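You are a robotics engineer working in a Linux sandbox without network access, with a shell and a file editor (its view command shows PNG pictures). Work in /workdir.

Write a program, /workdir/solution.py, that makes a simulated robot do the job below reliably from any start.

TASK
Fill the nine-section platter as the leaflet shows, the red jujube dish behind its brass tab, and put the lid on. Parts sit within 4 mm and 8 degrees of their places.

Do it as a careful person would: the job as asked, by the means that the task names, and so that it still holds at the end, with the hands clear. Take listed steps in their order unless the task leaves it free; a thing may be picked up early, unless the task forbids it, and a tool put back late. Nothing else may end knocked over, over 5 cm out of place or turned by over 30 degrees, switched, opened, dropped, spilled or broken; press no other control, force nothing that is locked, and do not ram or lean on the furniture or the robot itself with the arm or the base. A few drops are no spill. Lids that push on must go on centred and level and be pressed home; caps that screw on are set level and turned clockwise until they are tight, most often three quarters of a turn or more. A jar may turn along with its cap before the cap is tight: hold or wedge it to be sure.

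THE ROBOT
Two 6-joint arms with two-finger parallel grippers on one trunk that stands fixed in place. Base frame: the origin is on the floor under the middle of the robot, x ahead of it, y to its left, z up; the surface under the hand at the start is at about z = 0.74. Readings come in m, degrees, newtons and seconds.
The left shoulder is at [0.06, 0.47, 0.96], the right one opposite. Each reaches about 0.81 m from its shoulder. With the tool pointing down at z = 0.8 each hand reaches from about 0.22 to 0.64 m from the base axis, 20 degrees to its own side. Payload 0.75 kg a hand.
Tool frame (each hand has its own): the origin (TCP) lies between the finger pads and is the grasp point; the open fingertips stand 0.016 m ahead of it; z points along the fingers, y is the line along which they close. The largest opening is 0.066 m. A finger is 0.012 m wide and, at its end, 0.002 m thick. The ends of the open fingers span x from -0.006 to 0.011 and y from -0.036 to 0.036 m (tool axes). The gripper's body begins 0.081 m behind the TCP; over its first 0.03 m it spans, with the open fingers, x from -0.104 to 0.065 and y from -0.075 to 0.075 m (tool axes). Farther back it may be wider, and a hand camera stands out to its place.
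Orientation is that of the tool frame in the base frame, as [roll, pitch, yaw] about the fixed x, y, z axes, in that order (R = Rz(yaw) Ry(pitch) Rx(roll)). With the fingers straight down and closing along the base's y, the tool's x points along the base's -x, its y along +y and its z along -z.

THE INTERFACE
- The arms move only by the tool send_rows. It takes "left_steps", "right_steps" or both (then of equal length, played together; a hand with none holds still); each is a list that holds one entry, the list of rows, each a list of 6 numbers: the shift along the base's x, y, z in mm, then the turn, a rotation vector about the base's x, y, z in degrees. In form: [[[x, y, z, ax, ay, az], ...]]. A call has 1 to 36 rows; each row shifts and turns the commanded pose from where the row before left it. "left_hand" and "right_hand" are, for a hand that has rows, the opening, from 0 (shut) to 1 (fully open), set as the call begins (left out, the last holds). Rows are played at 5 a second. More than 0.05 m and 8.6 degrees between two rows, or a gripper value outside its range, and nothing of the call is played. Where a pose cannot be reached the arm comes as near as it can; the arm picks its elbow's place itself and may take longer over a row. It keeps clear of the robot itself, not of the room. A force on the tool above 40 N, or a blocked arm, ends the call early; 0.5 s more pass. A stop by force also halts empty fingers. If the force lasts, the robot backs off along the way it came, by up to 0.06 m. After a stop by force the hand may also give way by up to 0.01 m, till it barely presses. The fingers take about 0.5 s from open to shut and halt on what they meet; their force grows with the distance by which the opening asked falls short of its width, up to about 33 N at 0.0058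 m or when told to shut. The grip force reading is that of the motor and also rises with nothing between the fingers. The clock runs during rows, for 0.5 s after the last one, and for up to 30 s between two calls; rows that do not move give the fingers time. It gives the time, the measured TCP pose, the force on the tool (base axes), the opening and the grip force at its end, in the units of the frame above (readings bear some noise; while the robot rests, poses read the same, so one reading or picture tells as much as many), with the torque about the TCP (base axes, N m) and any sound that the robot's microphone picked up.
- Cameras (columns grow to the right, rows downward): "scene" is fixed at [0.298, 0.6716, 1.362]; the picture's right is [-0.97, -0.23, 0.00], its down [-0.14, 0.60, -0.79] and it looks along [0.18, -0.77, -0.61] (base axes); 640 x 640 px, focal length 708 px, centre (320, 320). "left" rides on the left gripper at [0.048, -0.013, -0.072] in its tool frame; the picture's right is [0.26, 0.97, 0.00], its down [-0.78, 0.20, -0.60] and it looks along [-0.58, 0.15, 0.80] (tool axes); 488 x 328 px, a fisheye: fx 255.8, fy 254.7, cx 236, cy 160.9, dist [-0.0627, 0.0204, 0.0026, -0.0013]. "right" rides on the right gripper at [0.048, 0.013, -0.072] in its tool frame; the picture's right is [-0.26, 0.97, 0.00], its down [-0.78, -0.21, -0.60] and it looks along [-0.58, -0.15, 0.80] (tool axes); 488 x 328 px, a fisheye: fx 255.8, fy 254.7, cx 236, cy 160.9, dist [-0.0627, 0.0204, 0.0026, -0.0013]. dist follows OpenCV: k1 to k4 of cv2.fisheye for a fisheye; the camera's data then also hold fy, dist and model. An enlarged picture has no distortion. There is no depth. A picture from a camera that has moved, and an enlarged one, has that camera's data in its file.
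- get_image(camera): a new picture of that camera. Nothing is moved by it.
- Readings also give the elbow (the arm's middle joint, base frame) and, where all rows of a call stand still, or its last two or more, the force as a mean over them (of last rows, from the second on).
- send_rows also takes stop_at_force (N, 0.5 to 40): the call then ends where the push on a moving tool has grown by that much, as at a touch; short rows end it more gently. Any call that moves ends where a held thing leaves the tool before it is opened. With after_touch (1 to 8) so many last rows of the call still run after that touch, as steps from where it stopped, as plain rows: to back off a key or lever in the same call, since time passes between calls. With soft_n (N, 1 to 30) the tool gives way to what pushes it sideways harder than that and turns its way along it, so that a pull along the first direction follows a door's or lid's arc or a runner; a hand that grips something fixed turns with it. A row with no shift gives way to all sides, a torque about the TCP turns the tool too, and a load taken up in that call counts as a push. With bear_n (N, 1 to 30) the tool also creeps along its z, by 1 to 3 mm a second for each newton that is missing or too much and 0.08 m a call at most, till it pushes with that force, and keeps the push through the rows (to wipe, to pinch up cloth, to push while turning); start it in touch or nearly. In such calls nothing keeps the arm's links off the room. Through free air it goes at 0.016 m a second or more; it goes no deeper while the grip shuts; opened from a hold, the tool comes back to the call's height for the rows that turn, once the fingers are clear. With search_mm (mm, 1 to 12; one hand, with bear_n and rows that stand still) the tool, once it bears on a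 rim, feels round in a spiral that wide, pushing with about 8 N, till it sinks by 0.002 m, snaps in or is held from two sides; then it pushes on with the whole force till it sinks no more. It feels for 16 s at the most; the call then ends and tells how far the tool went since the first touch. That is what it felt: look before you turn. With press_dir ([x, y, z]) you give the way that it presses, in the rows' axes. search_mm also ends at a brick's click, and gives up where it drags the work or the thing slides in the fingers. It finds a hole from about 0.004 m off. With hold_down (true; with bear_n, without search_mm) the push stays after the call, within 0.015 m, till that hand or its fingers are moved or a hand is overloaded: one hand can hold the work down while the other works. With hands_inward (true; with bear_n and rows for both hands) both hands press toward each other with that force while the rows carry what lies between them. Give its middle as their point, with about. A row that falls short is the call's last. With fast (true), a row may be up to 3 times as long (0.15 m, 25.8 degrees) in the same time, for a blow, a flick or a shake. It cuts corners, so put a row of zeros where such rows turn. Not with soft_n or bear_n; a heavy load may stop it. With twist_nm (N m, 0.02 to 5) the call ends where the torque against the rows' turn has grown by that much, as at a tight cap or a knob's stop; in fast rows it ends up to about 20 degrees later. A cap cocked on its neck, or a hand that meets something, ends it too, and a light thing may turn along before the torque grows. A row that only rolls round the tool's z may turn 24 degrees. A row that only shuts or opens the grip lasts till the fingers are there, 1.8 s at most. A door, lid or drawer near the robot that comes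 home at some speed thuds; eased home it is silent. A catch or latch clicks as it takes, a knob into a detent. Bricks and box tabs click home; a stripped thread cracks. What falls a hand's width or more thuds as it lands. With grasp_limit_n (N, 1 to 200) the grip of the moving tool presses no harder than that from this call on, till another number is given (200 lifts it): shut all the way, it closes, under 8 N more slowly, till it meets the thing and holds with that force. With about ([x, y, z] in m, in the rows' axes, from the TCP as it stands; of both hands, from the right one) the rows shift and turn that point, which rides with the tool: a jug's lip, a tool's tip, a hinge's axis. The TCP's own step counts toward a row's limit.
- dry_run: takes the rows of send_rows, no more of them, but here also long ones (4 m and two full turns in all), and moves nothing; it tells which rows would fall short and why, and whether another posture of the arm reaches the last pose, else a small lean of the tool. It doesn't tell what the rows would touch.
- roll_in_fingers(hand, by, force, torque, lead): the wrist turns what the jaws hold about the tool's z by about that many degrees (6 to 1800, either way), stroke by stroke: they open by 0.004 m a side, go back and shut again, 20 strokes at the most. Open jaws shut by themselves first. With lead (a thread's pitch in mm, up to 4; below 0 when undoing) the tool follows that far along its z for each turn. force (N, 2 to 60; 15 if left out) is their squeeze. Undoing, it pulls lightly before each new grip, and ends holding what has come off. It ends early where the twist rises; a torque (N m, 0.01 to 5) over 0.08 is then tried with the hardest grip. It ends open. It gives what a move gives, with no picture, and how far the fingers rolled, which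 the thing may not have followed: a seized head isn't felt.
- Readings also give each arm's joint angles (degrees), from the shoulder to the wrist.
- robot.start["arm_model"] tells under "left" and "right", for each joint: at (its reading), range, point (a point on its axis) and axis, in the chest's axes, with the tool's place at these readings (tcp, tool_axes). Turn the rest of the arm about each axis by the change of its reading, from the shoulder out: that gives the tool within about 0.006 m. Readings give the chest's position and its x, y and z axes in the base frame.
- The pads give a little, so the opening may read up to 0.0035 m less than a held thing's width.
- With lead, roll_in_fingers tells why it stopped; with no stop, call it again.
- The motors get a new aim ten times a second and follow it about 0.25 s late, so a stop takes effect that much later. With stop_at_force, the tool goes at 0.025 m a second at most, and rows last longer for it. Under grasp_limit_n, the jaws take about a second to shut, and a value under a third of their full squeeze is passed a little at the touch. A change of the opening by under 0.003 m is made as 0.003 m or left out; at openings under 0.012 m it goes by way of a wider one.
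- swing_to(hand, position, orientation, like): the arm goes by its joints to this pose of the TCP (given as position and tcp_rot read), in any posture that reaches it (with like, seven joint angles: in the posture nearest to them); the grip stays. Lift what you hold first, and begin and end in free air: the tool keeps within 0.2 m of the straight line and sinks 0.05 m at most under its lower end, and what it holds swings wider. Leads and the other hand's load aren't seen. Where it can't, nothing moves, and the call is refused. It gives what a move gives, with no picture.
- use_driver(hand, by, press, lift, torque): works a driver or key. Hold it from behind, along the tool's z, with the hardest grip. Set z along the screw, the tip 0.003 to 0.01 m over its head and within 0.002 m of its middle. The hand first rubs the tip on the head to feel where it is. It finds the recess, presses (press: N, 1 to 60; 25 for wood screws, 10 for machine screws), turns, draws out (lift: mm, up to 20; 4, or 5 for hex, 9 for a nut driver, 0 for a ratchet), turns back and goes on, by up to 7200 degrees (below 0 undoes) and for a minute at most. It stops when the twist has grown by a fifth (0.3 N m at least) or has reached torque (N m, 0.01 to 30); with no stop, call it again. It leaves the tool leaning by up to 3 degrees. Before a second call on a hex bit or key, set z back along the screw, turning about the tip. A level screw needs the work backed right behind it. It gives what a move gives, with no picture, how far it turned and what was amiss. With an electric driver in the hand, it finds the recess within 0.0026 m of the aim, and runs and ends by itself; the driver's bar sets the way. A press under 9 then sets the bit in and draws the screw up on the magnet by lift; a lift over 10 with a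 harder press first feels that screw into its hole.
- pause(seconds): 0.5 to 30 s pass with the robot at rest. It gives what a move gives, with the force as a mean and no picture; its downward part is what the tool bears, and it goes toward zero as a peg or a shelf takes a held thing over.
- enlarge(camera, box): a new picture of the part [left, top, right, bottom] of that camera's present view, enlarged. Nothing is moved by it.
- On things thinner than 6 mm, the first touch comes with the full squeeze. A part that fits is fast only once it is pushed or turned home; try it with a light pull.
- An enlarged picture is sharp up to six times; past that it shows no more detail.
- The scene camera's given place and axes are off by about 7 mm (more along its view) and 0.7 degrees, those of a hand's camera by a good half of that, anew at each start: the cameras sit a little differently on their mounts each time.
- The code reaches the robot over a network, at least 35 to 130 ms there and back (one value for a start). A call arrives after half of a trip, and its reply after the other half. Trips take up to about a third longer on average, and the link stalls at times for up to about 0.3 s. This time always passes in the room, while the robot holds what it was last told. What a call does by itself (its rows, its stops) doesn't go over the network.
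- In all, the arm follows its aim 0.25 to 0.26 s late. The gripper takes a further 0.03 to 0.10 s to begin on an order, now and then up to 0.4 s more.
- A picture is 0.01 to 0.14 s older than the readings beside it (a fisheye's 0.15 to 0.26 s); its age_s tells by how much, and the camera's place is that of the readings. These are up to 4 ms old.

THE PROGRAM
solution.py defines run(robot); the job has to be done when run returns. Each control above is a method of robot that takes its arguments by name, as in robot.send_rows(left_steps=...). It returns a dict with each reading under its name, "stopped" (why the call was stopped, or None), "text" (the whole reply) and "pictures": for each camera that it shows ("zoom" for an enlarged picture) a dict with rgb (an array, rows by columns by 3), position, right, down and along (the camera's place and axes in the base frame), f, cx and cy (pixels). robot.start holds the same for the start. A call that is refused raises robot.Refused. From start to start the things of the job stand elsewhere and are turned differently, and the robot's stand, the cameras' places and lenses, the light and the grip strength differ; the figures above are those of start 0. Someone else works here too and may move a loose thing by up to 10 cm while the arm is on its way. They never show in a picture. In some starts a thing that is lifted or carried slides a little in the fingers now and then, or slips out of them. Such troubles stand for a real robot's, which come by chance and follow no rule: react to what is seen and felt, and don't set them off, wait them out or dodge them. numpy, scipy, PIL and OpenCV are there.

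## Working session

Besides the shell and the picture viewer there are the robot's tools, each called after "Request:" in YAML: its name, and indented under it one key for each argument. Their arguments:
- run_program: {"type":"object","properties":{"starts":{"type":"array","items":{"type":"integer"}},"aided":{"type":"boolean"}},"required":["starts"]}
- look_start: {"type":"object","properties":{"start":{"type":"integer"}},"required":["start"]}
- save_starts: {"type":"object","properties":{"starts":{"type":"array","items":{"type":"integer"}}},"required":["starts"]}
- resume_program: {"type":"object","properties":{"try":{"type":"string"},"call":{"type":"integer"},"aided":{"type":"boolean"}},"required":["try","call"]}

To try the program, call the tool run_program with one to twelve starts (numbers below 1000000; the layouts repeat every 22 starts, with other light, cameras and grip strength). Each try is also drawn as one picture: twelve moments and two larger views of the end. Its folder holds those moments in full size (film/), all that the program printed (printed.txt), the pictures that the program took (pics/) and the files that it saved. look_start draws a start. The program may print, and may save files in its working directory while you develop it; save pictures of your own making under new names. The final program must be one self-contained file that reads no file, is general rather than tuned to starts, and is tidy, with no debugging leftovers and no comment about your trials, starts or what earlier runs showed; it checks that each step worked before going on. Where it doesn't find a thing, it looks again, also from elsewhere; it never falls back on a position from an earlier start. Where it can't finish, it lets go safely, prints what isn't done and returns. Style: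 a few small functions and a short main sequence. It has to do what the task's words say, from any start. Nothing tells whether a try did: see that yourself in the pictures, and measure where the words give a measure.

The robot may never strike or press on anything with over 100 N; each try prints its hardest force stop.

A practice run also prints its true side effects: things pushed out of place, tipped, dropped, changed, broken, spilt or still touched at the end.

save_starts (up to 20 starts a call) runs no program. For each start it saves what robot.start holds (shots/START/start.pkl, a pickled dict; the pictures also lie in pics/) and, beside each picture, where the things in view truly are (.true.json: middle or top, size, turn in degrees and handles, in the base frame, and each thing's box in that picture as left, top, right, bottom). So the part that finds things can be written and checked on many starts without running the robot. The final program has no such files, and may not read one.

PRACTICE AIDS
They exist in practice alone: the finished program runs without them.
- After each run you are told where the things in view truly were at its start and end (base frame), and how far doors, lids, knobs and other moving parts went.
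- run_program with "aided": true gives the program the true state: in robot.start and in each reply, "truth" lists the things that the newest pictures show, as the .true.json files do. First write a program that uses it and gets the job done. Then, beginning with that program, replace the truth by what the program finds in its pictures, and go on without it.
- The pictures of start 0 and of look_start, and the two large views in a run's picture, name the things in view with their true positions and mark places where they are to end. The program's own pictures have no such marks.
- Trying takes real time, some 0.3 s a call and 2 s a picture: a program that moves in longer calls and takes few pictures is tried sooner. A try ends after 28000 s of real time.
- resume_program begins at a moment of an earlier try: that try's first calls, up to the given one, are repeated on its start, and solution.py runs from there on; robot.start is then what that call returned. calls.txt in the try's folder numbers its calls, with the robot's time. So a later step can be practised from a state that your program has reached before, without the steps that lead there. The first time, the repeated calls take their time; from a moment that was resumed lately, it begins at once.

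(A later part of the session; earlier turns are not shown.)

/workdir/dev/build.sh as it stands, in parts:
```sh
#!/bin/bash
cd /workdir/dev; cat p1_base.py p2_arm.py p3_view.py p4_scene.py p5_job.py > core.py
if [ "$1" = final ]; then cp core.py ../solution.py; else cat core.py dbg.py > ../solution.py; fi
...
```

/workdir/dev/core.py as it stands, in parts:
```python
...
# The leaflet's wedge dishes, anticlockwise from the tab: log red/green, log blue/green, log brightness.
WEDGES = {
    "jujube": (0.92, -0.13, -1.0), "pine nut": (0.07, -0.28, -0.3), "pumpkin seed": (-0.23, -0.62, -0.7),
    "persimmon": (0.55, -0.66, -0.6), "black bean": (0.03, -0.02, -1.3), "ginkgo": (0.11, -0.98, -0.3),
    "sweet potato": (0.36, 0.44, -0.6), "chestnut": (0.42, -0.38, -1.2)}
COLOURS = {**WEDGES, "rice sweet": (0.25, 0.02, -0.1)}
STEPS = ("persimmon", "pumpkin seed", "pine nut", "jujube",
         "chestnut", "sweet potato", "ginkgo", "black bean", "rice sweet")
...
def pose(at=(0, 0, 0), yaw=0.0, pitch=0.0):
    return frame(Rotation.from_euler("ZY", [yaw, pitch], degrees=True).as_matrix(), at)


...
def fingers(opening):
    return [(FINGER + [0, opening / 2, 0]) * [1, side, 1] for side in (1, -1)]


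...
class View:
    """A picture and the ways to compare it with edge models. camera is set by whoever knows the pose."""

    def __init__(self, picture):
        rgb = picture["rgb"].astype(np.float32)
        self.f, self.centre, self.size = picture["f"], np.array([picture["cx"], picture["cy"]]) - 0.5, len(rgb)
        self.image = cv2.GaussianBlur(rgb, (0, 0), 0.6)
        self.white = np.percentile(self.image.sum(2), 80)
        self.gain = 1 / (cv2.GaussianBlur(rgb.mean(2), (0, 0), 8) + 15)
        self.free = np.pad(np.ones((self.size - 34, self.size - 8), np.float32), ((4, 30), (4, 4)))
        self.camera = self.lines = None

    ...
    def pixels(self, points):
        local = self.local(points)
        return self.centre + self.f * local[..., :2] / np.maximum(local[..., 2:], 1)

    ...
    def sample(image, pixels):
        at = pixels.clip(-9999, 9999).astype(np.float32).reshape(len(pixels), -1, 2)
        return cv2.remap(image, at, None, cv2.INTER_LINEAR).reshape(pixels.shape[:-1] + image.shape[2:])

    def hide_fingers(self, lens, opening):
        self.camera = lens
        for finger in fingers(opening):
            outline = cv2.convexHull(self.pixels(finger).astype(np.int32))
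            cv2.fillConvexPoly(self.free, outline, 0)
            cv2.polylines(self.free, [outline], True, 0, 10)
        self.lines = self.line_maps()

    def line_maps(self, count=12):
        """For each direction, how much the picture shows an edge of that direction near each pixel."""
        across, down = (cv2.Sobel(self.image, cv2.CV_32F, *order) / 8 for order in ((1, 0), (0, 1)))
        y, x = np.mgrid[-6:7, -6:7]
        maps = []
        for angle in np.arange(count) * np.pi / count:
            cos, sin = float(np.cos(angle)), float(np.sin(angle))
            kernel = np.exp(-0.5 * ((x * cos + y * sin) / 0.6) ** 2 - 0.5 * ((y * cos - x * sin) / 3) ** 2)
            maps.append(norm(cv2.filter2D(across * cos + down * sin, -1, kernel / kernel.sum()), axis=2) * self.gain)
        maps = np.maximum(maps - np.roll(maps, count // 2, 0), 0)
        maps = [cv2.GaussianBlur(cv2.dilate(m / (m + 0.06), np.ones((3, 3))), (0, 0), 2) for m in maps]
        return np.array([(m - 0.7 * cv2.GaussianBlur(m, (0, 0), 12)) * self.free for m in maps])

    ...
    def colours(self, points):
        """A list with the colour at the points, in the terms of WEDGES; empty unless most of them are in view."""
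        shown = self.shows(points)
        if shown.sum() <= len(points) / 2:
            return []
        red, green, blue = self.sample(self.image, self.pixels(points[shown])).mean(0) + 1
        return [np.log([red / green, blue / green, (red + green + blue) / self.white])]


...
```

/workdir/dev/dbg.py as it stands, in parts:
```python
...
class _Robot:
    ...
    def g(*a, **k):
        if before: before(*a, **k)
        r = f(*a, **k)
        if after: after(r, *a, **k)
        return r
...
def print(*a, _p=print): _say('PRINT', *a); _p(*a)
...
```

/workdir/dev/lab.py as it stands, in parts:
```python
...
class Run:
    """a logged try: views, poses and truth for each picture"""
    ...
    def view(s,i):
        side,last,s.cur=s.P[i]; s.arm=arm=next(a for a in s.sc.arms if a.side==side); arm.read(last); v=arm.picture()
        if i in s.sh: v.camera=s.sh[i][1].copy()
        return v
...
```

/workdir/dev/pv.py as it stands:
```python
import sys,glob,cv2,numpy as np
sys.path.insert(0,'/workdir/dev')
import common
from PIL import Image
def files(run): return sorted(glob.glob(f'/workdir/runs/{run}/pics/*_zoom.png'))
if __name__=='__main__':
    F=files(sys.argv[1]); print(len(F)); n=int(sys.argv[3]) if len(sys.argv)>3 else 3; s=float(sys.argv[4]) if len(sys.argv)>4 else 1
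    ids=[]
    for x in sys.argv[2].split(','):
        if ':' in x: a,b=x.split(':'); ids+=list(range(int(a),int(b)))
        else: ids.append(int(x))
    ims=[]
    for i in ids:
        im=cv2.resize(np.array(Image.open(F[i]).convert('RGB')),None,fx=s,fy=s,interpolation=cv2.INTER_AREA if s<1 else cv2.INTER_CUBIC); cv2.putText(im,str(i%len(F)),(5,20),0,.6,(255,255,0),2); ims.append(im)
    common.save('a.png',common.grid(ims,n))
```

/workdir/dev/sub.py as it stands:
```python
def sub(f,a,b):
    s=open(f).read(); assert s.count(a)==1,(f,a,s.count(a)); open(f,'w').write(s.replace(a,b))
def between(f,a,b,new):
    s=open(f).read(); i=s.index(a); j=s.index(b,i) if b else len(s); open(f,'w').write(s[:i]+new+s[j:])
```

```bash
cd /workdir/dev; cat p2_arm.py p5_job.py
```

```text
# ---------------------------------------------------------------- an arm

# Degrees by which each joint trails its command, with the wrist 250 mm and 550 mm from the shoulder.
FRICTION = ((0.1, 0.13), (0.8, 1.35), (0.5, 0.25), (0.3, 0.12), (0.4, 0.15), (0.05, 0.12))


class Arm:
    """Moves in true poses: it allows for the joints' friction and for the errors of their readings."""

    def __init__(self, robot, side):
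        self.robot, self.side, self.sign = robot, side, 1 if side == "left" else -1
        model = robot.start["arm_model"][side]
        points = 1000 * (np.array(model["point"] + [model["tcp"]]) + robot.start["chest position"])[[1, 3, 5, 7]]
        self.shoulder, self.links = points[0], norm(np.diff(points, axis=0), axis=1)
        self.offsets, self.drift = np.zeros(6), np.zeros(6)
        self.mount = self.lens = self.held = self.grip = self.taken_at = None
        self.failures = []
        self.read(robot.start)
        self.aim, self.rest, self.slack = self.joints, self.joints, np.zeros(6)

    def read(self, reply):
        turn = Rotation.from_euler("xyz", reply[self.side + "_tcp_rot"], degrees=True)
        self.joints = self.inverse(frame(turn.as_matrix(), 1000 * np.array(reply[self.side + "_position"])))
        self.opening = 1000 * reply[self.side + "_grip_width"]

    def forward(self, joints):
        waist, upper, elbow = np.moveaxis(joints[..., :3], -1, 0)
        links = [Rotation.from_euler("ZY", np.stack([waist, slope + np.pi / 2], -1)) for slope in (upper, upper + elbow)]
        links.append(links[1] * Rotation.from_euler("ZYZ", joints[..., 3:]))
        at = self.shoulder + sum(link.apply([0, 0, length]) for link, length in zip(links, self.links))
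        return frame(links[2].as_matrix(), at)

    def inverse(self, tools):
        upper, fore, hand = self.links
        wrist = tools[..., :3, 3] - hand * tools[..., :3, 2] - self.shoulder
        reach = np.minimum(norm(wrist, axis=-1), upper + fore - 2)
        waist = np.arctan2(wrist[..., 1], wrist[..., 0])
        elbow = np.arccos((reach ** 2 - upper ** 2 - fore ** 2) / (2 * upper * fore))
        slope = (-np.arctan2(wrist[..., 2], norm(wrist[..., :2], axis=-1))
                 - np.arctan2(fore * np.sin(elbow), upper + fore * np.cos(elbow)))
        forearm = Rotation.from_euler("ZY", np.stack([waist, slope + elbow + np.pi / 2], -1))
        turns = (forearm.inv() * Rotation.from_matrix(tools[..., :3, :3])).as_euler("ZYZ")
        return np.concatenate([np.stack([waist, slope, elbow], -1), turns], -1)

    def tool(self, change=np.zeros(12)):
        return nudged(self.forward(self.joints + self.offsets + change[:6]), self.drift + change[6:])

    def camera(self, change=np.zeros(12)):
        return self.tool(change) @ self.lens

    def correct(self, change):
        self.offsets, self.drift = self.offsets + change[:6], self.drift + change[6:]

    def strain(self, tools, obstacles):
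        """How awkward each tool pose is; infinite beyond reach or where the gripper would touch something."""
        flat = tools.reshape(-1, 4, 4)
        _, _, elbow, forearm, wrist, roll = np.degrees(self.inverse(flat) - self.offsets).T
        margins = np.c_[(elbow - 28) / 20, (wrist - 15) / 20, (118 - wrist) / 10,
                        (130 - abs(forearm)) / 40, (168 - abs(roll)) / 25]
        within = margins.min(1) > 0
        body = (clearance(carried(flat[within], GRIPPER), obstacles) - 8) / 20
        tips = clearance(carried(flat[within], FINGERTIPS), obstacles) / 8
        lean = np.degrees(np.arccos(np.clip(-flat[within, 2, 2], -1, 1)))
        lacking = np.maximum(1 - np.c_[margins[within], body, tips.clip(0)], 0)
        cost = np.full(len(flat), np.inf)
        cost[within] = np.where(body > 0, 2 * (lacking ** 2).sum(1) + (lean / 25) ** 2, np.inf)
        for failure in self.failures:
            cost += 8 * np.exp(-(((flat - failure)[:, :3] / [0.4, 0.4, 0.4, 40]) ** 2).sum((1, 2)))
        return cost.reshape(tools.shape[:-2])

    def friction(self, joints):
        reach = self.links[0] * np.cos(joints[1]) + self.links[1] * np.cos(joints[1] + joints[2])
        return np.radians([np.interp(reach, (250, 550), ends) for ends in FRICTION])

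    def line(self, start, goal, pace):
        """Joint angles that take the fingers straight to the goal, about pace mm apart."""
        end = self.inverse(nudged(goal, -self.drift)) - self.offsets
        a, b = self.forward(np.array([start, end]))[:, :3, 3]
        count = int(max(norm(b - a), 4 * np.degrees(abs(end - start).max())) / pace) + 1
        share = np.linspace(0, 1, count + 1)[1:, None]
        tools = self.forward(start + (end - start) * share)
        tools[:, :3, 3] = a + (b - a) * share
        return list(self.inverse(tools))

    def course(self, goal):
        """Tool poses along the straight way to the goal."""
        return np.array([nudged(self.forward(joints + self.offsets), self.drift) for joints in self.line(self.rest, goal, 22)])

    def move(self, *goals, pace=24):
        path, rows = [self.rest, self.rest], []
        for goal in goals:
            path += self.line(path[-1], goal, pace)
        for before, now, after in zip(path, path[1:], path[2:] + path[-1:]):
            slack = np.clip(self.slack + (after - now) / np.radians(0.03), -1, 1)
            aim = self.aim + now - before + self.friction(now) * slack - self.friction(before) * self.slack
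            row = difference(self.forward(aim), self.forward(self.aim)) * np.repeat([1, 180 / np.pi], 3)
            parts = int(max(norm(row[:3]) / 48, norm(row[3:]) / 8.4)) + 1
            rows += [(row / parts).tolist()] * parts
            self.aim, self.slack = aim, slack
        followed = self.send(rows + [[0] * 6] * 2)
        if followed:
            trust = 0.6 if np.ptp(path, axis=0).max() < np.radians(5) else 1  # a short move's miss is partly scatter
            self.rest = path[-1] + trust * (self.joints - path[-1])
        return followed

    def settle(self, goal, within):
        for _ in range(5):
            before = misfit(goal, self.tool())
            if before < within:
                return
            self.move(goal, pace=6)
            if misfit(goal, self.tool()) > max(0.7 * before, 7):
                self.fail(goal, "does not get there")

    def fail(self, tool, how):
        """Gives up on a tool pose, and makes later plans shun it."""
        self.failures.append(tool)
        raise Trouble(f"the {self.side} hand {how}")

    def travel(self, goal, height):
        """Goes up to the height, or as far as the arm reaches, then across and down to the goal."""
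        up, over = (raised(end, max(height - end[2, 3], 0)) for end in (self.tool(), goal))
        if not self.move(up, over, goal):
            self.move(over, goal)

    def hand(self, opening):
        self.send([[0] * 6] * 5, **{self.side + "_hand": opening})

    def send(self, rows, **options):
        """Plays the rows; gives whether the arm could follow them all."""
        for first in range(0, len(rows), 36):
            try:
                reply = self.robot.send_rows(**{self.side + "_steps": [rows[first:first + 36]]}, **options)
                self.read(reply)
            except self.robot.Refused as refusal:
                reply = {"stopped": f"refused, {refusal}"}
            if reply["stopped"] or "out of reach" in reply["text"]:
                self.aim, self.rest, self.slack = self.joints, self.joints, np.zeros(6)
                if reply["stopped"]:
                    raise Trouble(f"the {self.side} arm stopped: {reply['stopped']}")
                return False
        return True

    def picture(self):
        """A picture from the hand's camera; the first also finds where the camera sits by the fingers."""
        picture = self.robot.enlarge(camera=self.side, box=[72, 0, 400, 328])["pictures"]["zoom"]
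        axes = Rotation.from_matrix(np.c_[picture["right"], picture["down"], picture["along"]]).as_matrix()
        told = frame(axes, 1000 * np.array(picture["position"]))
        view = View(picture)
        if self.mount is None:
            self.mount = inv(self.forward(self.joints)) @ told
            self.lens = view.place_by_fingers(self.mount, self.opening)
        view.hide_fingers(self.lens, self.opening)
        return view


# ---------------------------------------------------------------- handling

WORK_X = 360
LEANS = (0, 10, -10, 17, -17, 24, -24, 30, 35, 40)


def grasps(shape, into_platter):
    """Tool poses in a part's frame. They lean only about the line along which the fingers close."""
    if shape is WEDGE:
        holds = [(90, 0), (-90, 0)] + [(0, 2), (180, 2)] * (not into_platter)
    else:
        holds = [(turn, 0) for turn in range(0, 360, 45)]
    depth = 19 if shape is LID else 10 if into_platter else 18
    return np.array([pose((x, 0, shape.height - depth / 2), turn, 180 - lean) @ pose((-5, 0, depth / 2 - 13.3))
                     for turn, x in holds for lean in LEANS])


def by_flanks(thing, holds):
    """Whether each hold is by a wedge's tapering sides, from between which it can shoot out."""
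    return (thing.shape is WEDGE) & (abs(holds[..., 1, 1]) > 0.7)


def room(scene, thing, places):
    """How much room the thing would have beside the others at each place."""
    return np.min([norm(places[..., :2] - other.pose[:2, 3], axis=-1) - other.shape.radius
                   for other in scene.known(thing)], 0) - thing.shape.radius


def open_way(scene, thing, ends):
    return room(scene, thing, np.linspace(thing.pose[:3, 3], ends[..., :3, 3], 20)).min(0) > 0


def free_spots(scene, thing):
    """Poses on the bare table at which a dish can be set down to be taken anew."""
    places = grid([255, 285, 315], np.arange(-300, 301, 30), [TABLE])
    return np.array([pose(place, yaw) for place in places[room(scene, thing, places) > 5]
                     for yaw in range(0, 360 // thing.shape.symmetry, 30)])


def plan(scene, thing):
    """The arm, the grasp, and either the seat or a spot on the table for the thing's next move."""
    others, seats = scene.known(thing), np.array(scene.seats(thing))
    fine, rough = grasps(thing.shape, True), grasps(thing.shape, False)
    spots = free_spots(scene, thing)
    seating = {arm: arm.strain(scene.platter.pose @ seats[:, None] @ fine, others) for arm in scene.arms}
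    retaking = np.array([arm.strain(spots[:, None] @ fine, others) for arm in scene.arms])
    onward = (retaking + np.array([seating[arm].min(0, keepdims=True) for arm in scene.arms]).clip(max=18)).min((0, 2))
    detour = 4 + onward[:, None] + by_flanks(thing, rough) * np.where(open_way(scene, thing, spots), 3, 25)[:, None]
    options = []
    for arm in scene.arms:
        for holds, targets, later in ((fine, seats, seating[arm]),
                                      (rough, spots, arm.strain(spots[:, None] @ rough, others) + detour)):
            costs = arm.strain(thing.pose @ holds, others) + later
            target, hold = np.unravel_index(costs.argmin(), costs.shape)
            options.append((costs.min(), arm, holds[hold], targets[target], targets is seats))
    cost, *best = min(options, key=lambda option: option[0])
    if np.isinf(cost):
        thing.lose()
        raise Trouble(f"no way to reach the {thing.name}")
    return best


def see(scene, arm, *things):
    """Makes sure by the arm's camera that the things are where they should be."""
    for _ in range(2):
        view, seen = scene.look(arm, things[0])
        unseen = [thing for thing in things if thing not in seen]
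        if not unseen:
            return view
    if not scene.holder(unseen[0]):
        unseen[0].lose()
    scene.miss(unseen[0], "is not where it should be")


def hover(arm, goal, height, within, watch):
    """Brings the hand to goal(height), looking and correcting until it is close enough."""
    for _ in range(4):
        arm.settle(goal(height), 0.8 * within)
        watch()
        if misfit(goal(height), arm.tool()) < within:
            return
    if misfit(goal(height), arm.tool()) > within + 2:
        arm.fail(goal(0), "does not get there")


def pick(scene, arm, thing, grasp):
    def goal(height):
        return thing.pose @ raised(grasp, height)

    def watch():
        deviations = spread(10, 4, 0.5, 10)
        at = scene.likeliest(see(scene, arm, thing), thing, thing.pose, deviations)
        if at is not thing.pose:
            scene.put(thing, at, deviations)
            raise Trouble(f"the {thing.name} is turned otherwise than it seemed from afar")

    depth = thing.shape.height - carried(grasp, FINGERTIPS)[:, 2].min()
    scene.use(arm).travel(goal(depth + 40), 880)
    hover(arm, goal, depth + 40, 12, watch)
    hover(arm, goal, depth + 7, 1.8, watch)
    arm.settle(goal(0), 1.5)
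    if abs(difference(goal(0), arm.tool())[2]) > 2:
        arm.move(goal(0), pace=6)
    if misfit(goal(0), arm.tool()) < 3.5:
        arm.hand(0)
    if not 15 < arm.opening < 63:
        arm.fail(goal(0), f"missed the {thing.name}")
    arm.held, arm.grip, arm.taken_at = thing, inv(arm.tool()) @ thing.pose, thing.pose
    arm.move(raised(arm.tool(), 25), pace=8)
    if thing is not scene.lid:
        see(scene, arm, thing)


def carry(scene, arm, goal):
    """Carries the held thing low for as long as the way is open, and from there on above all others."""
    way = arm.course(goal)
    way[:, 2, 3] += TRAY + 22 - carried(way @ arm.grip, arm.held.shape.edges[:, 0])[..., 2].min(1)
    blocked = room(scene, arm.held, (way @ arm.grip)[:, :3, 3]) < 0
    blocked |= clearance(carried(way, GRIPPER), scene.known(arm.held)) < 10
    if not blocked.any():
        return arm.move(*way, goal)
    if blocked.argmax() > 2:
        arm.move(*way[:blocked.argmax() - 1])
    arm.travel(goal, 830 + arm.tool()[2, 3] - (arm.tool() @ arm.grip)[2, 3])


def release(scene, arm):
    thing, arm.held = arm.held, None
    scene.put(thing, levelled(arm.tool() @ arm.grip, thing.shape.height), spread(2, 3, 0.5, 3))
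    arm.hand(1)
    arm.move(raised(arm.tool(), 35), pace=8)


def set_down(scene, arm, at):
    goal = at @ inv(arm.grip)
    carry(scene, arm, raised(goal, 15))
    arm.settle(raised(goal, 15), 4)
    arm.move(raised(goal, -2), pace=4)
    release(scene, arm)


def seat(scene, arm, thing, target):
    """Lowers the held thing into its place. The lid blinds its hand's camera, so the other one watches."""
    def goal(height):
        return scene.platter.pose @ raised(target, height) @ inv(arm.grip)

    def watch(*others):
        see(scene, eye, thing, *others)

    eye = next(other for other in scene.arms if (other is arm) != (thing is scene.lid))
    carry(scene, arm, goal(50))
    if eye is not arm:
        eye.travel(pose(scene.platter.pose[:3, 3] + [0, 240 * eye.sign, 130], -90 * eye.sign, 145), 900)
    for height, within in ((50, 2.5), (29, 1.6)):  # any lower, the thing may hide the platter
        hover(arm, goal, height, within, lambda: watch(scene.platter))
    for _ in range(4):
        hover(arm, goal, 14, 1.4, watch)
        arm.move(goal(-2), pace=4)
        watch()
        if scene.seated(thing):
            release(scene, arm)
            return watch()
    arm.fail(goal(0), f"cannot seat the {thing.name}")


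def plan_slide(scene, shift):
    """The arm, and the tool poses in the platter's frame by which two fingertips shift it."""
    tips, play = ((76, 0, 19), -14) if shift[0] < 0 else ((128, 0, 50), 22)
    face = min((scene.platter.pose @ pose(yaw=45 * k) for k in range(8)), key=lambda at: at[0, 0])
    ways = np.array([[pose(share * (shift + [play, 0, 0])) @ face @ pose(tips, 180, 180 - lean) @ pose((-5, 0, -13.3))
                      for lean in range(5, 50, 5)] for share in (0, 0.3, 0.6, 0.85, 1)])
    arm = min(scene.arms, key=lambda arm: arm.strain(ways, []).min(1).sum())
    costs = arm.strain(ways, [])
    if np.isinf(costs.min(1)).any():
        raise Trouble("no way to slide the platter")
    return arm, inv(scene.platter.pose) @ ways[np.arange(len(ways)), costs.argmin(1)]


def slide(scene, x):
    """Draws the empty platter nearer by its wall, or pushes the covered one away."""
    platter = scene.platter
    shift = np.array([x - platter.pose[0, 3], 0, 0])
    arm, way = plan_slide(scene, shift)
    scene.use(arm).travel(raised(platter.pose @ way[0], 60), 880)
    see(scene, arm, platter)
    scene.home_x = scene.home_x or platter.pose[0, 3]
    arm.hand(0.65)
    arm.settle(raised(platter.pose @ way[0], 25), 4)
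    arm.settle(platter.pose @ way[0], 3)
    for tool in platter.pose @ way[1:]:
        arm.move(tool, pace=8)
    clear = pose(-15 * shift / norm(shift)) @ arm.tool()
    arm.move(clear, raised(clear, 70))
    arm.hand(1)
    scene.put(platter, pose(shift) @ platter.pose, spread(7, 0.3, 0.1, 4))
    see(scene, arm, platter)


# ---------------------------------------------------------------- the job
# Each step makes one move toward its end, and gives True once it finds that end reached.

def draw_near(scene):
    return scene.platter.pose[0, 3] < WORK_X + 25 or slide(scene, WORK_X)


def install(scene, name):
    thing = scene.named(name)
    if scene.seated(thing):
        scene.attach(thing)
        return True
    arm, grasp, target, in_platter = plan(scene, thing)
    pick(scene, arm, thing, grasp)
    if in_platter:
        seat(scene, arm, thing, target)
    else:
        set_down(scene, arm, target)
        see(scene, arm, thing)


def push_back(scene):
    return scene.platter.pose[0, 3] > scene.home_x - 25 or slide(scene, scene.home_x)


def let_go(scene):
    """Puts back what a hand still holds, and lifts the open hands clear."""
    for arm in scene.arms:
        with suppress(Trouble):
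            if arm.held:
                arm.hand(0)
                if arm.opening > 15:
                    set_down(scene, arm, arm.taken_at)
        if arm.held:
            arm.held.pose = arm.tool() @ arm.grip
            arm.held.lose()
            arm.held = None
        with suppress(Trouble):
            arm.hand(1)
            arm.move(raised(arm.tool(), max(880 - arm.tool()[2, 3], 0)), pace=12)


def persist(step, scene, *details):
    """Repeats a step until it is done, clearing up after each mishap."""
    scene.proof = PROOF
    for _ in range(12):
        try:
            scene.survey()
            if step(scene, *details):
                return
        except Trouble as trouble:
            let_go(scene)
            if scene.proof < 0.62:
                raise
            print(f"Trying again: {trouble}.")
    raise Trouble("too many tries")


def run(robot):
    scene = Scene(robot)
    try:
        for arm in scene.arms:
            arm.travel(pose((270, 300 * arm.sign, 860), -80 * arm.sign, 190), 860)
            arm.picture()
        persist(draw_near, scene)
        for name in STEPS + ("lid",):
            persist(install, scene, name)
        persist(push_back, scene)
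    except Trouble as trouble:
        left = [thing.name for thing in scene.things if thing is not scene.platter]
        print(f"Given up: {trouble}. Not in place: {', '.join(left) or 'the covered platter'}.")
    for arm in scene.arms:
        with suppress(Trouble):
            park(arm)
```

```bash
cd /workdir/dev; cat t49.py; echo ------; cat t55.py; echo -----; cat t56.py; echo ----; cat lab.py; echo ----; cat dbg.py; cat sub.py; ls /workdir /workdir/tries 2>/dev/null | head -50
```

```text
from lab import *
import sys
from multiprocessing import Pool
# replay the first survey's pictures with the present code
def work(run):
    R=Run(run); sc=R.sc; tr={}; n=None; flower=None
    for i in range(2,15):
        if R.P[i][1][R.P[i][0]+'_position'][2]<0.96: break
        R.view(i); arm=R.arm; view,_=sc.look(arm); tr.update(R.truth(i))
        for shape in dict.fromkeys(t.shape for t in sc.missing()):
            if shape is sc.platter.shape or sc.platter.pose is not None: sc.discover(arm,view,shape)
        sc.name_wedges()
        if flower is None and sc.platter.pose is not None: flower=i
        if not sc.missing(): n=i; break
    bad=[]
    for t in sc.known():
        x=tr.get({'platter':'eight-sided platter','lid':'platter lid'}.get(t.name,t.name))
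        if not x: continue
        p=360/t.shape.symmetry if t is not sc.platter else 360; e=(yaw_of(t.pose)-x['yaw']+90+p/2)%p-p/2; d=norm(t.pose[:2,3]-1000*np.array(x['centre'][:2]))
        if abs(e)>12 or d>25: bad.append((t.name,round(e),round(d)))
    return f"{run[4:]}:{flower},{n or 'miss '+str([t.name for t in sc.missing()])}"+(f' BAD{bad}' if bad else '')
if __name__=='__main__':
    runs=[d.split('/')[3] for d in sorted(glob.glob('/workdir/runs/0*/log.pkl')) if d.split('/')[3][:3] in sys.argv[1].split(',')]
    with Pool(2) as p: print('  '.join(p.map(work,runs,1)))
------
import sys
from lab import *
from multiprocessing import Pool
def work(run):
    R=Run(run); out=[]
    for i in range(2,len(R.P)):
        if i not in R.sh or R.P[i][1][R.P[i][0]+'_position'][2]<0.89: continue
        v=R.view(i); cam=v.camera; arm=R.arm
        m=np.zeros((v.size,v.size),np.uint8); v.camera=arm.lens
        for f in fingers(arm.opening):
            P=np.array([f[0],f[2],f[3],f[4]]); cv2.fillConvexPoly(m,cv2.convexHull(v.pixels(f).astype(np.int32)),1)
        v.camera=cam
        px=v.image[m>0]+1; L=np.log(px[:,[0,2]]/px[:,[1]]); fa=np.median(L,0)
        px=v.image[v.free==0]+1; L=np.log(px[:,[0,2]]/px[:,[1]]); dark=px.sum(1)<np.median(px.sum(1)); fb=np.log(px[dark].mean(0)[[0,2]]/px[dark].mean(0)[1])
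        px=v.image.reshape(-1,3)+1; fc=np.median(np.log(px[:,[0,2]]/px[:,[1]]),0)
        tr=R.truth(i)
        for n,T,ok in R.sh[i][2]:
            if ok and n not in('platter','lid'):
                t=min((k for k in tr if k in COLOURS),key=lambda k:norm(1000*np.array(tr[k]['centre'][:2])-T[:2,3]),default=None)
                c=v.colours(carried(T,(RICE if n[0]=='r' else WEDGE).filling))
                if c and t: out.append((run,arm.side,t,c[0],fa,fb,fc))
    return out
if __name__=='__main__':
    runs=[d.split('/')[3] for d in sorted(glob.glob('/workdir/runs/0*/log.pkl')) if d.split('/')[3][:3] in '016,022,023,024,026,028']
    with Pool(2) as p: D=sum(p.map(work,runs,1),[])
    pickle.dump(D,open('col.pkl','wb'))
-----
from lab import *
D=pickle.load(open('col.pkl','rb')); print(len(D),len({d[0] for d in D}))
for k,lab in ((None,'raw'),(4,'finger median'),(5,'dark masked'),(6,'image median')):
    print(lab, '' if k is None else np.mean([d[k] for d in D],0))
    for n in COLOURS:
        X=np.array([d[3]-(0 if k is None else np.r_[d[k],0]) for d in D if d[2]==n]); m=np.median(X,0); ref=np.array(COLOURS[n]) if k is None else m
        g=[norm((x-ref*np.linspace([.6,.6,1],[1.3,1.3,1],8))*[1,1,.2],axis=1).min() for x in X]
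        print(f'  {n[:6]:6} {len(X)} med{m} sd{X.std(0)} gap',np.percentile(g,[50,95,100]))
----
import pickle,glob,json,time,functools
from core import *
import common
from pv import files
cv2.setNumThreads(1)
np.set_printoptions(precision=2,suppress=True,linewidth=200)
class Run:
    """a logged try: views, poses and truth for each picture"""
    def __init__(s,run):
        s.start,s.C,sh=pickle.load(open(f'/workdir/runs/{run}/log.pkl','rb')); s.sh={x[0]:x for x in sh}; s.Refused=KeyError
        s.sc=Scene(s); s.P=[]; last=s.start
        for k,kw,o in s.C:
            if k=='enlarge': s.P.append((kw['camera'],last,o))
            else: last=o
        s.view(0); s.view(1)
    def enlarge(s,**k): return s.cur
    def view(s,i):
        side,last,s.cur=s.P[i]; s.arm=arm=next(a for a in s.sc.arms if a.side==side); arm.read(last); v=arm.picture()
        if i in s.sh: v.camera=s.sh[i][1].copy()
        return v
    def bodies(s,i,but=None):
        x=s.sh[i]; return [({'platter':Shape(x[3],x[4],1,TABLE),'lid':LID,'rice sweet':RICE}.get(t[0],WEDGE),t[1]) for t in x[2] if t[0]!=but]
    def truth(s,i): return {t['name'].replace(' dish',''):t for t in s.P[i][2].get('truth',[])}
    def foreign(s,png,side=None):
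        p=common.loadpic(png); arm=s.sc.arms[int(p['position'][1]>0) if side is None else side]; s.cur={'pictures':{'zoom':p}}
        told=frame(Rotation.from_matrix(np.c_[p['right'],p['down'],p['along']]).as_matrix(),1000*p['position'])
        arm.joints=arm.inverse(told@inv(arm.mount)); arm.opening=66; v=arm.picture(); v.camera=arm.camera(); return v
def yaw_of(T): return np.degrees(np.arctan2(T[1,0],T[0,0]))
def scene_at(R,i):
    """a Scene as it stood after picture i"""
    v=R.view(i); sc=R.sc; arm=R.arm; x=R.sh[i]
    arm.offsets=np.zeros(6); arm.drift=np.zeros(6); arm.drift=difference(x[1]@inv(arm.lens),arm.tool())
    sc.platter.shape=PLATTER if len(x[3])==len(PLATTER.edges) else Shape(x[3],x[4],1,TABLE)
    if not hasattr(R,'all'): R.all=list(sc.things)
    P={t[0]:t[1] for t in x[2]}; sc.things=[t for t in R.all if t.name in P]; sc.covariance[:]=0
    for t in sc.things: sc.put(t,P[t.name].copy(),spread(2,1,.3,1)); t.colours=[]
    sc.doubt(sc.index[arm],np.r_[np.radians([.2]*6),spread(1.5,2,.5,.3)]); v.camera=arm.camera()
    return sc,arm,v
----


# ==== development log
import pickle as _pk, time as _time, traceback as _tb
np.set_printoptions(precision=1, suppress=True, linewidth=200)
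_LOG, _CALLS, _ST = [], [], {'n': 0, 'pic': -1, 'truth': {}}
def _say(*a): _LOG.append(f"[{_ST['n']} p{_ST['pic']}] " + ' '.join(str(x) for x in a))
def _deg(d): return d * np.repeat([1, 180 / np.pi], 3)
class _Robot:
    def __init__(s, r): s.r, s.start, s.Refused = r, r.start, r.Refused
    def __getattr__(s, k):
        def f(**kw):
            out = getattr(s.r, k)(**kw); _ST['n'] += 1; _ST['pic'] += k == 'enlarge'
            _CALLS.append((k, kw, out))
            if k == 'enlarge' and out.get('truth'): _ST['truth'] = {t['name']: t for t in out['truth']}
            if 'out of reach' in out.get('text', ''): _say('REACH', out['text'].split('can: ')[1][:110])
            if out.get('stopped'): _say('STOPPED', out['stopped'])
            for w in ('thud', 'sound', 'click'):
                if k != 'enlarge' and w in out.get('text', ''): _say('SOUND', [l for l in out['text'].split('\n') if w in l]); break
            return out
        return f
def _wrap(owner, name, before=None, after=None):
    f = owner[name] if isinstance(owner, dict) else getattr(owner, name)
    def g(*a, **k):
        if before: before(*a, **k)
        r = f(*a, **k)
        if after: after(r, *a, **k)
        return r
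    owner.__setitem__(name, g) if isinstance(owner, dict) else setattr(owner, name, g)
def _true(t):
    x = next((v for k, v in _ST['truth'].items() if (t.name + ' dish' == k or k == {'platter': 'eight-sided platter', 'lid': 'platter lid'}.get(t.name))), None)
    if x is None or t.pose is None: return ''
    c = carried(t.pose, np.array([[8 * (t.name == 'platter'), 0, 17 if t.name == 'platter' else t.shape.height / 2]]))[0] - 1000 * np.array(x['centre'])
    p = 360 / t.shape.symmetry; dy = (np.degrees(np.arctan2(t.pose[1, 0], t.pose[0, 0])) - x['yaw'] + 90 + p / 2) % p - p / 2
    return f"err{c}{dy:.0f}" + (f" TILT{x['tilt']}" if x['tilt'] else '')
_SHOTS = []
def _looked(r, sc, arm, sub=None):
    v, seen = r
    _SHOTS.append((_ST['pic'], v.camera.copy(), [(t.name, t.pose.copy(), t in seen) for t in sc.known()], sc.platter.shape.edges, sc.platter.shape.solids))
    _say('look', arm.side, ' '.join(_ST.pop('fits', [])), '|', *[f"{t.name[:4]} {_true(t)}" for t in dict.fromkeys(seen) if t is _ST.get('thing') or t is sc.platter])
def _fitted(r, v, shape, *a): _ST['prev'] = _ST.get('last'); _ST['last'] = r
def _confirmed(r, sc, arm, v, t, start, margin=0): _ST.setdefault('fits', []).append(f"{'' if r else '!'}{t.name[:4]}:{_ST['last'].share:.2f}/{_ST['last'].score:.0f}")
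def _moved(r, arm, *goals, **k): _say('  move', arm.side, 'miss', _deg(difference(arm.tool(), goals[-1])), 'F', np.array(_CALLS[-1][2][arm.side + '_force']), f'w{arm.opening:.1f}')
def _planned(r, sc, t):
    _ST['thing'] = t; g = r[1]
    _say('PLAN', t.name, r[0].side, 'at', t.pose[:3, 3], f"turn {np.degrees(np.arctan2(-g[0,1],g[1,1])):.0f} lean {np.degrees(np.arcsin(g[2,0]*-1)):.0f}", 'seat' if r[3] else f'spot {r[2][:2,3]}', f'tilt{np.degrees(np.arccos(min(t.pose[2,2],1))):.0f}')
def _rel(sc, t): return _deg(sc.seating(t)[1])
_wrap(Scene, 'look', after=_looked); _wrap(View, 'best_fit', after=_fitted); _wrap(Scene, 'confirm', after=_confirmed); _wrap(Arm, 'move', after=_moved)
_wrap(Arm, 'hand', after=lambda r, arm, o: _say('  hand', o, f'w{arm.opening:.1f}', _CALLS[-1][2][arm.side + '_grasp_force']))
_wrap(Scene, 'discover', after=lambda r, sc, a, v, sh, *f: _say('discover' + '-tilt' * len(f), *_ST.pop('fits', []), 'missing', len(sc.missing())))
_wrap(Scene, 'recover', after=lambda r, sc, a, v, t: _say('recover', *_ST.pop('fits', []), 'missing', len(sc.missing())))
_wrap(Scene, 'survey', before=lambda sc: _ST.update(m=sc.missing()), after=lambda r, sc: _ST['m'] and _say('SURVEY', *[f"{t.name[:4]}{t.pose[:3,3]}" for t in _ST['m']], *[np.degrees(a.offsets) for a in sc.arms]))
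_wrap(globals(), 'plan', after=_planned)
_wrap(globals(), 'pick', after=lambda r, sc, arm, t, g: _say('PICKED', t.name, 'grip', _deg(difference(inv(arm.grip), g))))
_wrap(globals(), 'seat', after=lambda r, sc, arm, t, tg: _say('PLACED', t.name, _rel(sc, t)))
_wrap(Scene, 'seated', after=lambda r, sc, t: None if norm(_rel(sc, t)[:2]) > 30 else _say('  seated', r, _rel(sc, t)))
def print(*a, _p=print): _say('PRINT', *a); _p(*a)
_wrap(globals(), 'slide', after=lambda r, sc, goal: _say('SLID', goal, sc.platter.pose[:3, 3]))
_wrap(Scene, 'examine', after=lambda r, sc, v, t, e: _ST.setdefault('fits', []).append(f"EX{'' if r else '!'}:{_ST['prev'].share:.2f}/{_ST['prev'].score:.0f}{_ST['last'].score - _ST['prev'].score:+.0f},t{np.degrees(np.arccos(min(t.pose[2,2],1))):.0f}"))
_run = run
def run(robot):
    t0 = _time.process_time()
    try: _run(_Robot(robot))
    except Exception as e: _say('EXC', _tb.format_exc()); print('EXC', repr(e))
    print('calls', _ST['n'], 'pics', _ST['pic'] + 1, 'cpu', round(_time.process_time() - t0))
    open('log.txt', 'w').write('\n'.join(_LOG) + '\n'); _pk.dump((robot.start, _CALLS, _SHOTS), open('log.pkl', 'wb'))
def sub(f,a,b):
    s=open(f).read(); assert s.count(a)==1,(f,a,s.count(a)); open(f,'w').write(s.replace(a,b))
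def between(f,a,b,new):
    s=open(f).read(); i=s.index(a); j=s.index(b,i) if b else len(s); open(f,'w').write(s[:i]+new+s[j:])
/workdir:
dev
pics
runs
shots
solution.py
start0
```

```bash
cd /workdir/dev; cat > t57.py <<'E'
from lab import *
from multiprocessing import Pool
def work(run):
    R=Run(run); out={'left':[],'right':[]}
    for i in range(0,len(R.P),2):
        v=R.view(i)
        px=v.image[v.free==0]+1; dark=px.sum(1)<np.median(px.sum(1)); g=px[dark].mean(0)
        out[R.arm.side].append(np.r_[np.log(g[[0,2]]/g[1]),g.mean()])
    s=run
    for k,a in out.items():
        a=np.array(a); s+=f' | {k[0]} med{np.median(a,0)} lo{a.min(0)[:2]} hi{a.max(0)[:2]}'
    return s
if __name__=='__main__':
    runs=[d.split('/')[3] for d in sorted(glob.glob('/workdir/runs/028*/log.pkl'))]
    with Pool(2) as p: print('\n'.join(p.map(work,runs,1)))
E
time python t57.py
```

```text
028_start150 | l med[-0.01 -0.   25.84] lo[-0.04 -0.07] hi[0.07 0.01] | r med[ 0.01 -0.01 22.94] lo[-0.06 -0.08] hi[0.08 0.03]
028_start151 | l med[ 0.05 -0.11 39.5 ] lo[ 0.01 -0.14] hi[ 0.11 -0.08] | r med[ 0.02 -0.09 36.59] lo[-0.02 -0.12] hi[ 0.08 -0.06]
028_start152 | l med[ 0.01 -0.12 30.21] lo[-0.05 -0.18] hi[ 0.14 -0.08] | r med[ 0.11 -0.16 27.02] lo[ 0.06 -0.24] hi[ 0.19 -0.13]
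028_start153 | l med[ 0.   -0.02 24.5 ] lo[-0.04 -0.07] hi[0.12 0.  ] | r med[ 0.02 -0.05 20.8 ] lo[-0.03 -0.11] hi[ 0.13 -0.  ]
028_start154 | l med[ 0.05 -0.07 25.05] lo[-0.01 -0.11] hi[ 0.14 -0.04] | r med[ 0.06 -0.05 27.41] lo[ 0.01 -0.09] hi[0.16 0.01]
028_start155 | l med[-0.1   0.05 24.84] lo[-0.13  0.  ] hi[-0.01  0.08] | r med[-0.   -0.   24.28] lo[-0.04 -0.04] hi[0.1  0.03]
028_start156 | l med[ 0.05 -0.1  25.5 ] lo[-0.01 -0.14] hi[ 0.17 -0.07] | r med[ 0.07 -0.08 20.61] lo[ 0.01 -0.11] hi[ 0.14 -0.04]
028_start157 | l med[ 0.08 -0.11 26.55] lo[ 0.02 -0.15] hi[ 0.14 -0.07] | r med[ 0.11 -0.15 27.12] lo[ 0.06 -0.23] hi[ 0.2  -0.11]
028_start158 | l med[ 0.07 -0.08 23.43] lo[ 0.03 -0.11] hi[ 0.16 -0.03] | r med[ 0.12 -0.1  23.96] lo[ 0.05 -0.15] hi[ 0.19 -0.07]
028_start159 | l med[ 0.02 -0.09 25.58] lo[-0.01 -0.13] hi[ 0.11 -0.06] | r med[ 0.02 -0.06 28.04] lo[-0.03 -0.12] hi[ 0.09 -0.03]
028_start160 | l med[ 0.01 -0.05 24.1 ] lo[-0.05 -0.1 ] hi[ 0.09 -0.02] | r med[-0.01 -0.04 20.96] lo[-0.08 -0.09] hi[ 0.04 -0.01]
028_start161 | l med[ 0.07 -0.11 27.02] lo[ 0.03 -0.15] hi[ 0.14 -0.07] | r med[-0.   -0.02 25.77] lo[-0.07 -0.09] hi[0.05 0.01]
real	2m6.555s
user	4m7.475s
sys	0m1.991s
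```

```bash
cd /workdir/dev; cat > t58.py <<'E'
from lab import *
from multiprocessing import Pool
def work(run):
    R=Run(run); out={}
    for i in (0,1):
        v=R.view(i)
        px=v.image[v.free==0]+1; dark=px.sum(1)<np.median(px.sum(1)); g=px[dark].mean(0); a=np.log(g[[0,2]]/g[1])
        px=v.image.reshape(-1,3)+1; b=np.median(np.log(px[:,[0,2]]/px[:,[1]]),0)
        g=np.median(px,0); c=np.log(g[[0,2]]/g[1])
        px=v.image[v.free==0]+1; g=np.median(px,0); d=np.log(g[[0,2]]/g[1])
        out[run,R.arm.side]=(a,b,c,d)
    return out
if __name__=='__main__':
    D=pickle.load(open('col.pkl','rb')); runs=sorted({d[0] for d in D}); K={}
    with Pool(2) as p:
        for o in p.map(work,runs,1): K.update(o)
    pickle.dump(K,open('cast.pkl','wb'))
    for k,lab in enumerate(('dark masked','median of logs','log of median','masked median')):
        print(lab,np.mean([v[k] for v in K.values()],0),np.std([v[k] for v in K.values()],0))
        for n in COLOURS:
            X=np.array([d[3]-np.r_[K[d[0],d[1]][k],0] for d in D if d[2]==n]); m=np.median(X,0)
            g=[norm((x-m*np.linspace([.6,.6,1],[1.3,1.3,1],8))*[1,1,.2],axis=1).min() for x in X]
            print(f'  {n[:6]:6} {len(X)} med{m} sd{X.std(0)} gap',np.percentile(g,[50,95,100]))
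E
time python t58.py; python pv.py 028_start155 0,1,2,3 4 1
```

```text
dark masked [ 0.02 -0.05] [0.05 0.05]
  jujube 140 med[ 0.97 -0.09 -1.14] sd[0.06 0.03 0.18] gap [0.05 0.08 0.1 ]
  pine n 181 med[ 0.07 -0.23 -0.07] sd[0.03 0.03 0.1 ] gap [0.02 0.06 0.08]
  pumpki 57 med[-0.28 -0.59 -0.7 ] sd[0.02 0.03 0.09] gap [0.03 0.06 0.08]
  persim 110 med[ 0.55 -0.68 -0.42] sd[0.04 0.05 0.08] gap [0.04 0.06 0.08]
  black  78 med[-0.01  0.05 -1.49] sd[0.02 0.01 0.13] gap [0.02 0.06 0.07]
  ginkgo 137 med[ 0.08 -1.02 -0.34] sd[0.03 0.04 0.09] gap [0.04 0.07 0.09]
  sweet  91 med[ 0.43  0.57 -0.82] sd[0.04 0.05 0.11] gap [0.04 0.09 0.11]
  chestn 128 med[ 0.39 -0.32 -1.16] sd[0.02 0.03 0.11] gap [0.03 0.05 0.06]
  rice s 107 med[ 0.24  0.07 -0.12] sd[0.03 0.02 0.08] gap [0.03 0.05 0.06]
median of logs [-0.06 -0.03] [0.03 0.04]
  jujube 140 med[ 1.05 -0.09 -1.14] sd[0.06 0.03 0.18] gap [0.04 0.09 0.1 ]
  pine n 181 med[ 0.12 -0.22 -0.07] sd[0.01 0.01 0.1 ] gap [0.02 0.03 0.07]
  pumpki 57 med[-0.19 -0.6  -0.7 ] sd[0.01 0.03 0.09] gap [0.03 0.04 0.05]
  persim 110 med[ 0.62 -0.7  -0.42] sd[0.03 0.04 0.08] gap [0.03 0.06 0.07]
  black  78 med[ 0.06  0.04 -1.49] sd[0.02 0.02 0.13] gap [0.03 0.07 0.08]
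  ginkgo 137 med[ 0.16 -1.04 -0.34] sd[0.01 0.04 0.09] gap [0.03 0.06 0.07]
  sweet  91 med[ 0.47  0.56 -0.82] sd[0.03 0.03 0.11] gap [0.03 0.05 0.06]
  chestn 128 med[ 0.46 -0.33 -1.16] sd[0.02 0.04 0.11] gap [0.03 0.06 0.08]
  rice s 107 med[ 0.31  0.07 -0.12] sd[0.02 0.01 0.08] gap [0.02 0.04 0.06]
log of median [-0.02 -0.06] [0.04 0.04]
  jujube 140 med[ 1.   -0.06 -1.14] sd[0.06 0.03 0.18] gap [0.05 0.09 0.11]
  pine n 181 med[ 0.08 -0.2  -0.07] sd[0.02 0.02 0.1 ] gap [0.02 0.04 0.07]
  pumpki 57 med[-0.23 -0.57 -0.7 ] sd[0.02 0.03 0.09] gap [0.03 0.05 0.07]
  persim 110 med[ 0.58 -0.68 -0.42] sd[0.03 0.04 0.08] gap [0.03 0.06 0.07]
  black  78 med[ 0.03  0.07 -1.49] sd[0.01 0.02 0.13] gap [0.02 0.07 0.08]
  ginkgo 137 med[ 0.12 -1.01 -0.34] sd[0.02 0.04 0.09] gap [0.03 0.06 0.07]
  sweet  91 med[ 0.44  0.58 -0.82] sd[0.03 0.04 0.11] gap [0.03 0.05 0.07]
  chestn 128 med[ 0.42 -0.3  -1.16] sd[0.02 0.04 0.11] gap [0.03 0.06 0.07]
  rice s 107 med[ 0.27  0.1  -0.12] sd[0.02 0.01 0.08] gap [0.02 0.04 0.08]
masked median [ 0.01 -0.06] [0.05 0.06]
  jujube 140 med[ 0.97 -0.07 -1.14] sd[0.06 0.03 0.18] gap [0.05 0.08 0.09]
  pine n 181 med[ 0.08 -0.21 -0.07] sd[0.05 0.04 0.1 ] gap [0.03 0.07 0.11]
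  pumpki 57 med[-0.25 -0.57 -0.7 ] sd[0.03 0.03 0.09] gap [0.03 0.09 0.1 ]
  persim 110 med[ 0.55 -0.68 -0.42] sd[0.05 0.05 0.08] gap [0.04 0.06 0.12]
  black  78 med[ 0.    0.06 -1.49] sd[0.02 0.02 0.13] gap [0.03 0.07 0.08]
  ginkgo 137 med[ 0.1  -1.01 -0.34] sd[0.03 0.04 0.09] gap [0.04 0.07 0.08]
  sweet  91 med[ 0.45  0.57 -0.82] sd[0.05 0.05 0.11] gap [0.05 0.13 0.17]
  chestn 128 med[ 0.4  -0.31 -1.16] sd[0.03 0.04 0.11] gap [0.03 0.05 0.06]
  rice s 107 med[ 0.25  0.08 -0.12] sd[0.03 0.03 0.08] gap [0.03 0.07 0.08]
117
real	0m49.306s
user	1m32.955s
sys	0m2.913s
```

View /workdir/dev/a.png

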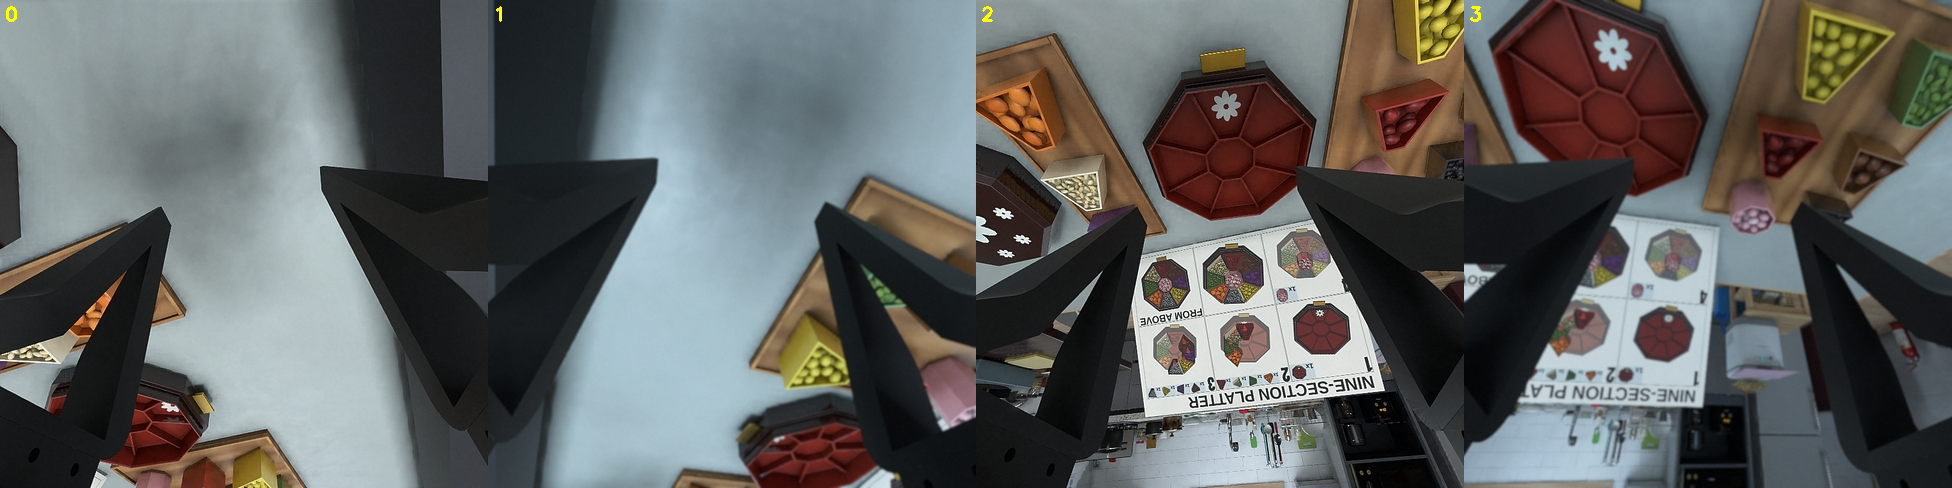

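```bash
cd /workdir/dev; cp core.py core_v28.py; python - <<'E'
from sub import *
between('p1_base.py','WEDGES = {','STEPS = ','''WEDGES = {
    "jujube": (0.97, -0.09, -1.1), "pine nut": (0.07, -0.23, -0.2), "pumpkin seed": (-0.28, -0.59, -0.7),
    "persimmon": (0.55, -0.68, -0.5), "black bean": (0.0, 0.04, -1.4), "ginkgo": (0.08, -1.02, -0.3),
    "sweet potato": (0.42, 0.55, -0.7), "chestnut": (0.39, -0.32, -1.2)}
COLOURS = {**WEDGES, "rice sweet": (0.24, 0.07, -0.1)}
''')
sub('p3_view.py','''    """A picture and the ways to compare it with edge models. camera is set by whoever knows the pose."""''',
 '''    """A picture and the ways to compare it with edge models. camera and tint are set by whoever knows them."""''')
sub('p3_view.py','self.camera = self.lines = None','self.camera = self.tint = self.lines = None')
sub('p3_view.py','''    def line_maps(self, count=12):''','''    def finger_tint(self):
        """The camera's colour cast, taken from the black fingers."""
        masked = self.image[self.free == 0] + 1
        black = masked[masked.sum(1) <= np.median(masked.sum(1))].mean(0)
        return black / black.mean()

    def line_maps(self, count=12):''')
sub('p3_view.py','''        red, green, blue = self.sample(self.image, self.pixels(points[shown])).mean(0) + 1
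''','''        red, green, blue = (self.sample(self.image, self.pixels(points[shown])).mean(0) + 1) / self.tint
''')
sub('p2_arm.py','self.mount = self.lens = self.held','self.mount = self.lens = self.tint = self.held')
sub('p2_arm.py','''        """A picture from the hand's camera; the first also finds where the camera sits by the fingers."""''',
'''        """A picture from the hand's camera; the first also finds the camera's place and tint by the fingers."""''')
sub('p2_arm.py','''        view.hide_fingers(self.lens, self.opening)
        return view''','''        view.hide_fingers(self.lens, self.opening)
        view.tint = self.tint = view.finger_tint() if self.tint is None else self.tint
        return view''')
E
./build.sh; time python t49.py 026,028
```

```text
start138:2,12  start139:2,miss ['lid', 'pumpkin seed', 'persimmon', 'black bean', 'sweet potato', 'chestnut']  start140:2,miss ['lid', 'rice sweet', 'pumpkin seed', 'black bean']  start141:2,miss ['sweet potato']  start142:2,miss ['lid', 'pumpkin seed', 'persimmon', 'black bean', 'sweet potato']  start143:2,6  start144:2,miss ['lid', 'pumpkin seed', 'black bean', 'sweet potato']  start145:2,miss ['lid', 'rice sweet', 'pumpkin seed', 'black bean', 'sweet potato']  start146:2,miss ['lid', 'rice sweet', 'jujube', 'pumpkin seed', 'black bean', 'ginkgo', 'chestnut']  start147:2,miss ['lid', 'black bean', 'sweet potato']  start148:2,miss ['lid', 'pumpkin seed', 'black bean']  start149:2,miss ['lid', 'jujube', 'black bean', 'chestnut']  start150:2,miss ['lid']  start151:2,miss ['lid', 'rice sweet', 'jujube', 'pumpkin seed', 'black bean', 'ginkgo', 'sweet potato', 'chestnut']  start152:2,miss ['lid', 'black bean', 'sweet potato', 'chestnut']  start153:2,miss ['lid']  start154:2,miss ['lid', 'pine nut', 'black bean',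 'sweet potato']  start155:2,miss ['lid', 'rice sweet', 'pumpkin seed', 'black bean', 'sweet potato']  start156:2,miss ['lid', 'pumpkin seed', 'black bean', 'sweet potato', 'chestnut']  start157:2,miss ['lid', 'rice sweet', 'jujube', 'pumpkin seed', 'black bean', 'ginkgo', 'sweet potato', 'chestnut']  start158:2,miss ['lid', 'rice sweet', 'pumpkin seed', 'black bean', 'ginkgo', 'sweet potato', 'chestnut']  start159:2,8  start160:2,miss ['lid', 'rice sweet', 'pine nut', 'black bean', 'sweet potato', 'chestnut']  start161:2,miss ['lid', 'rice sweet', 'pumpkin seed', 'persimmon', 'black bean', 'sweet potato', 'chestnut']
real	2m52.840s
user	5m35.684s
sys	0m2.462s
```

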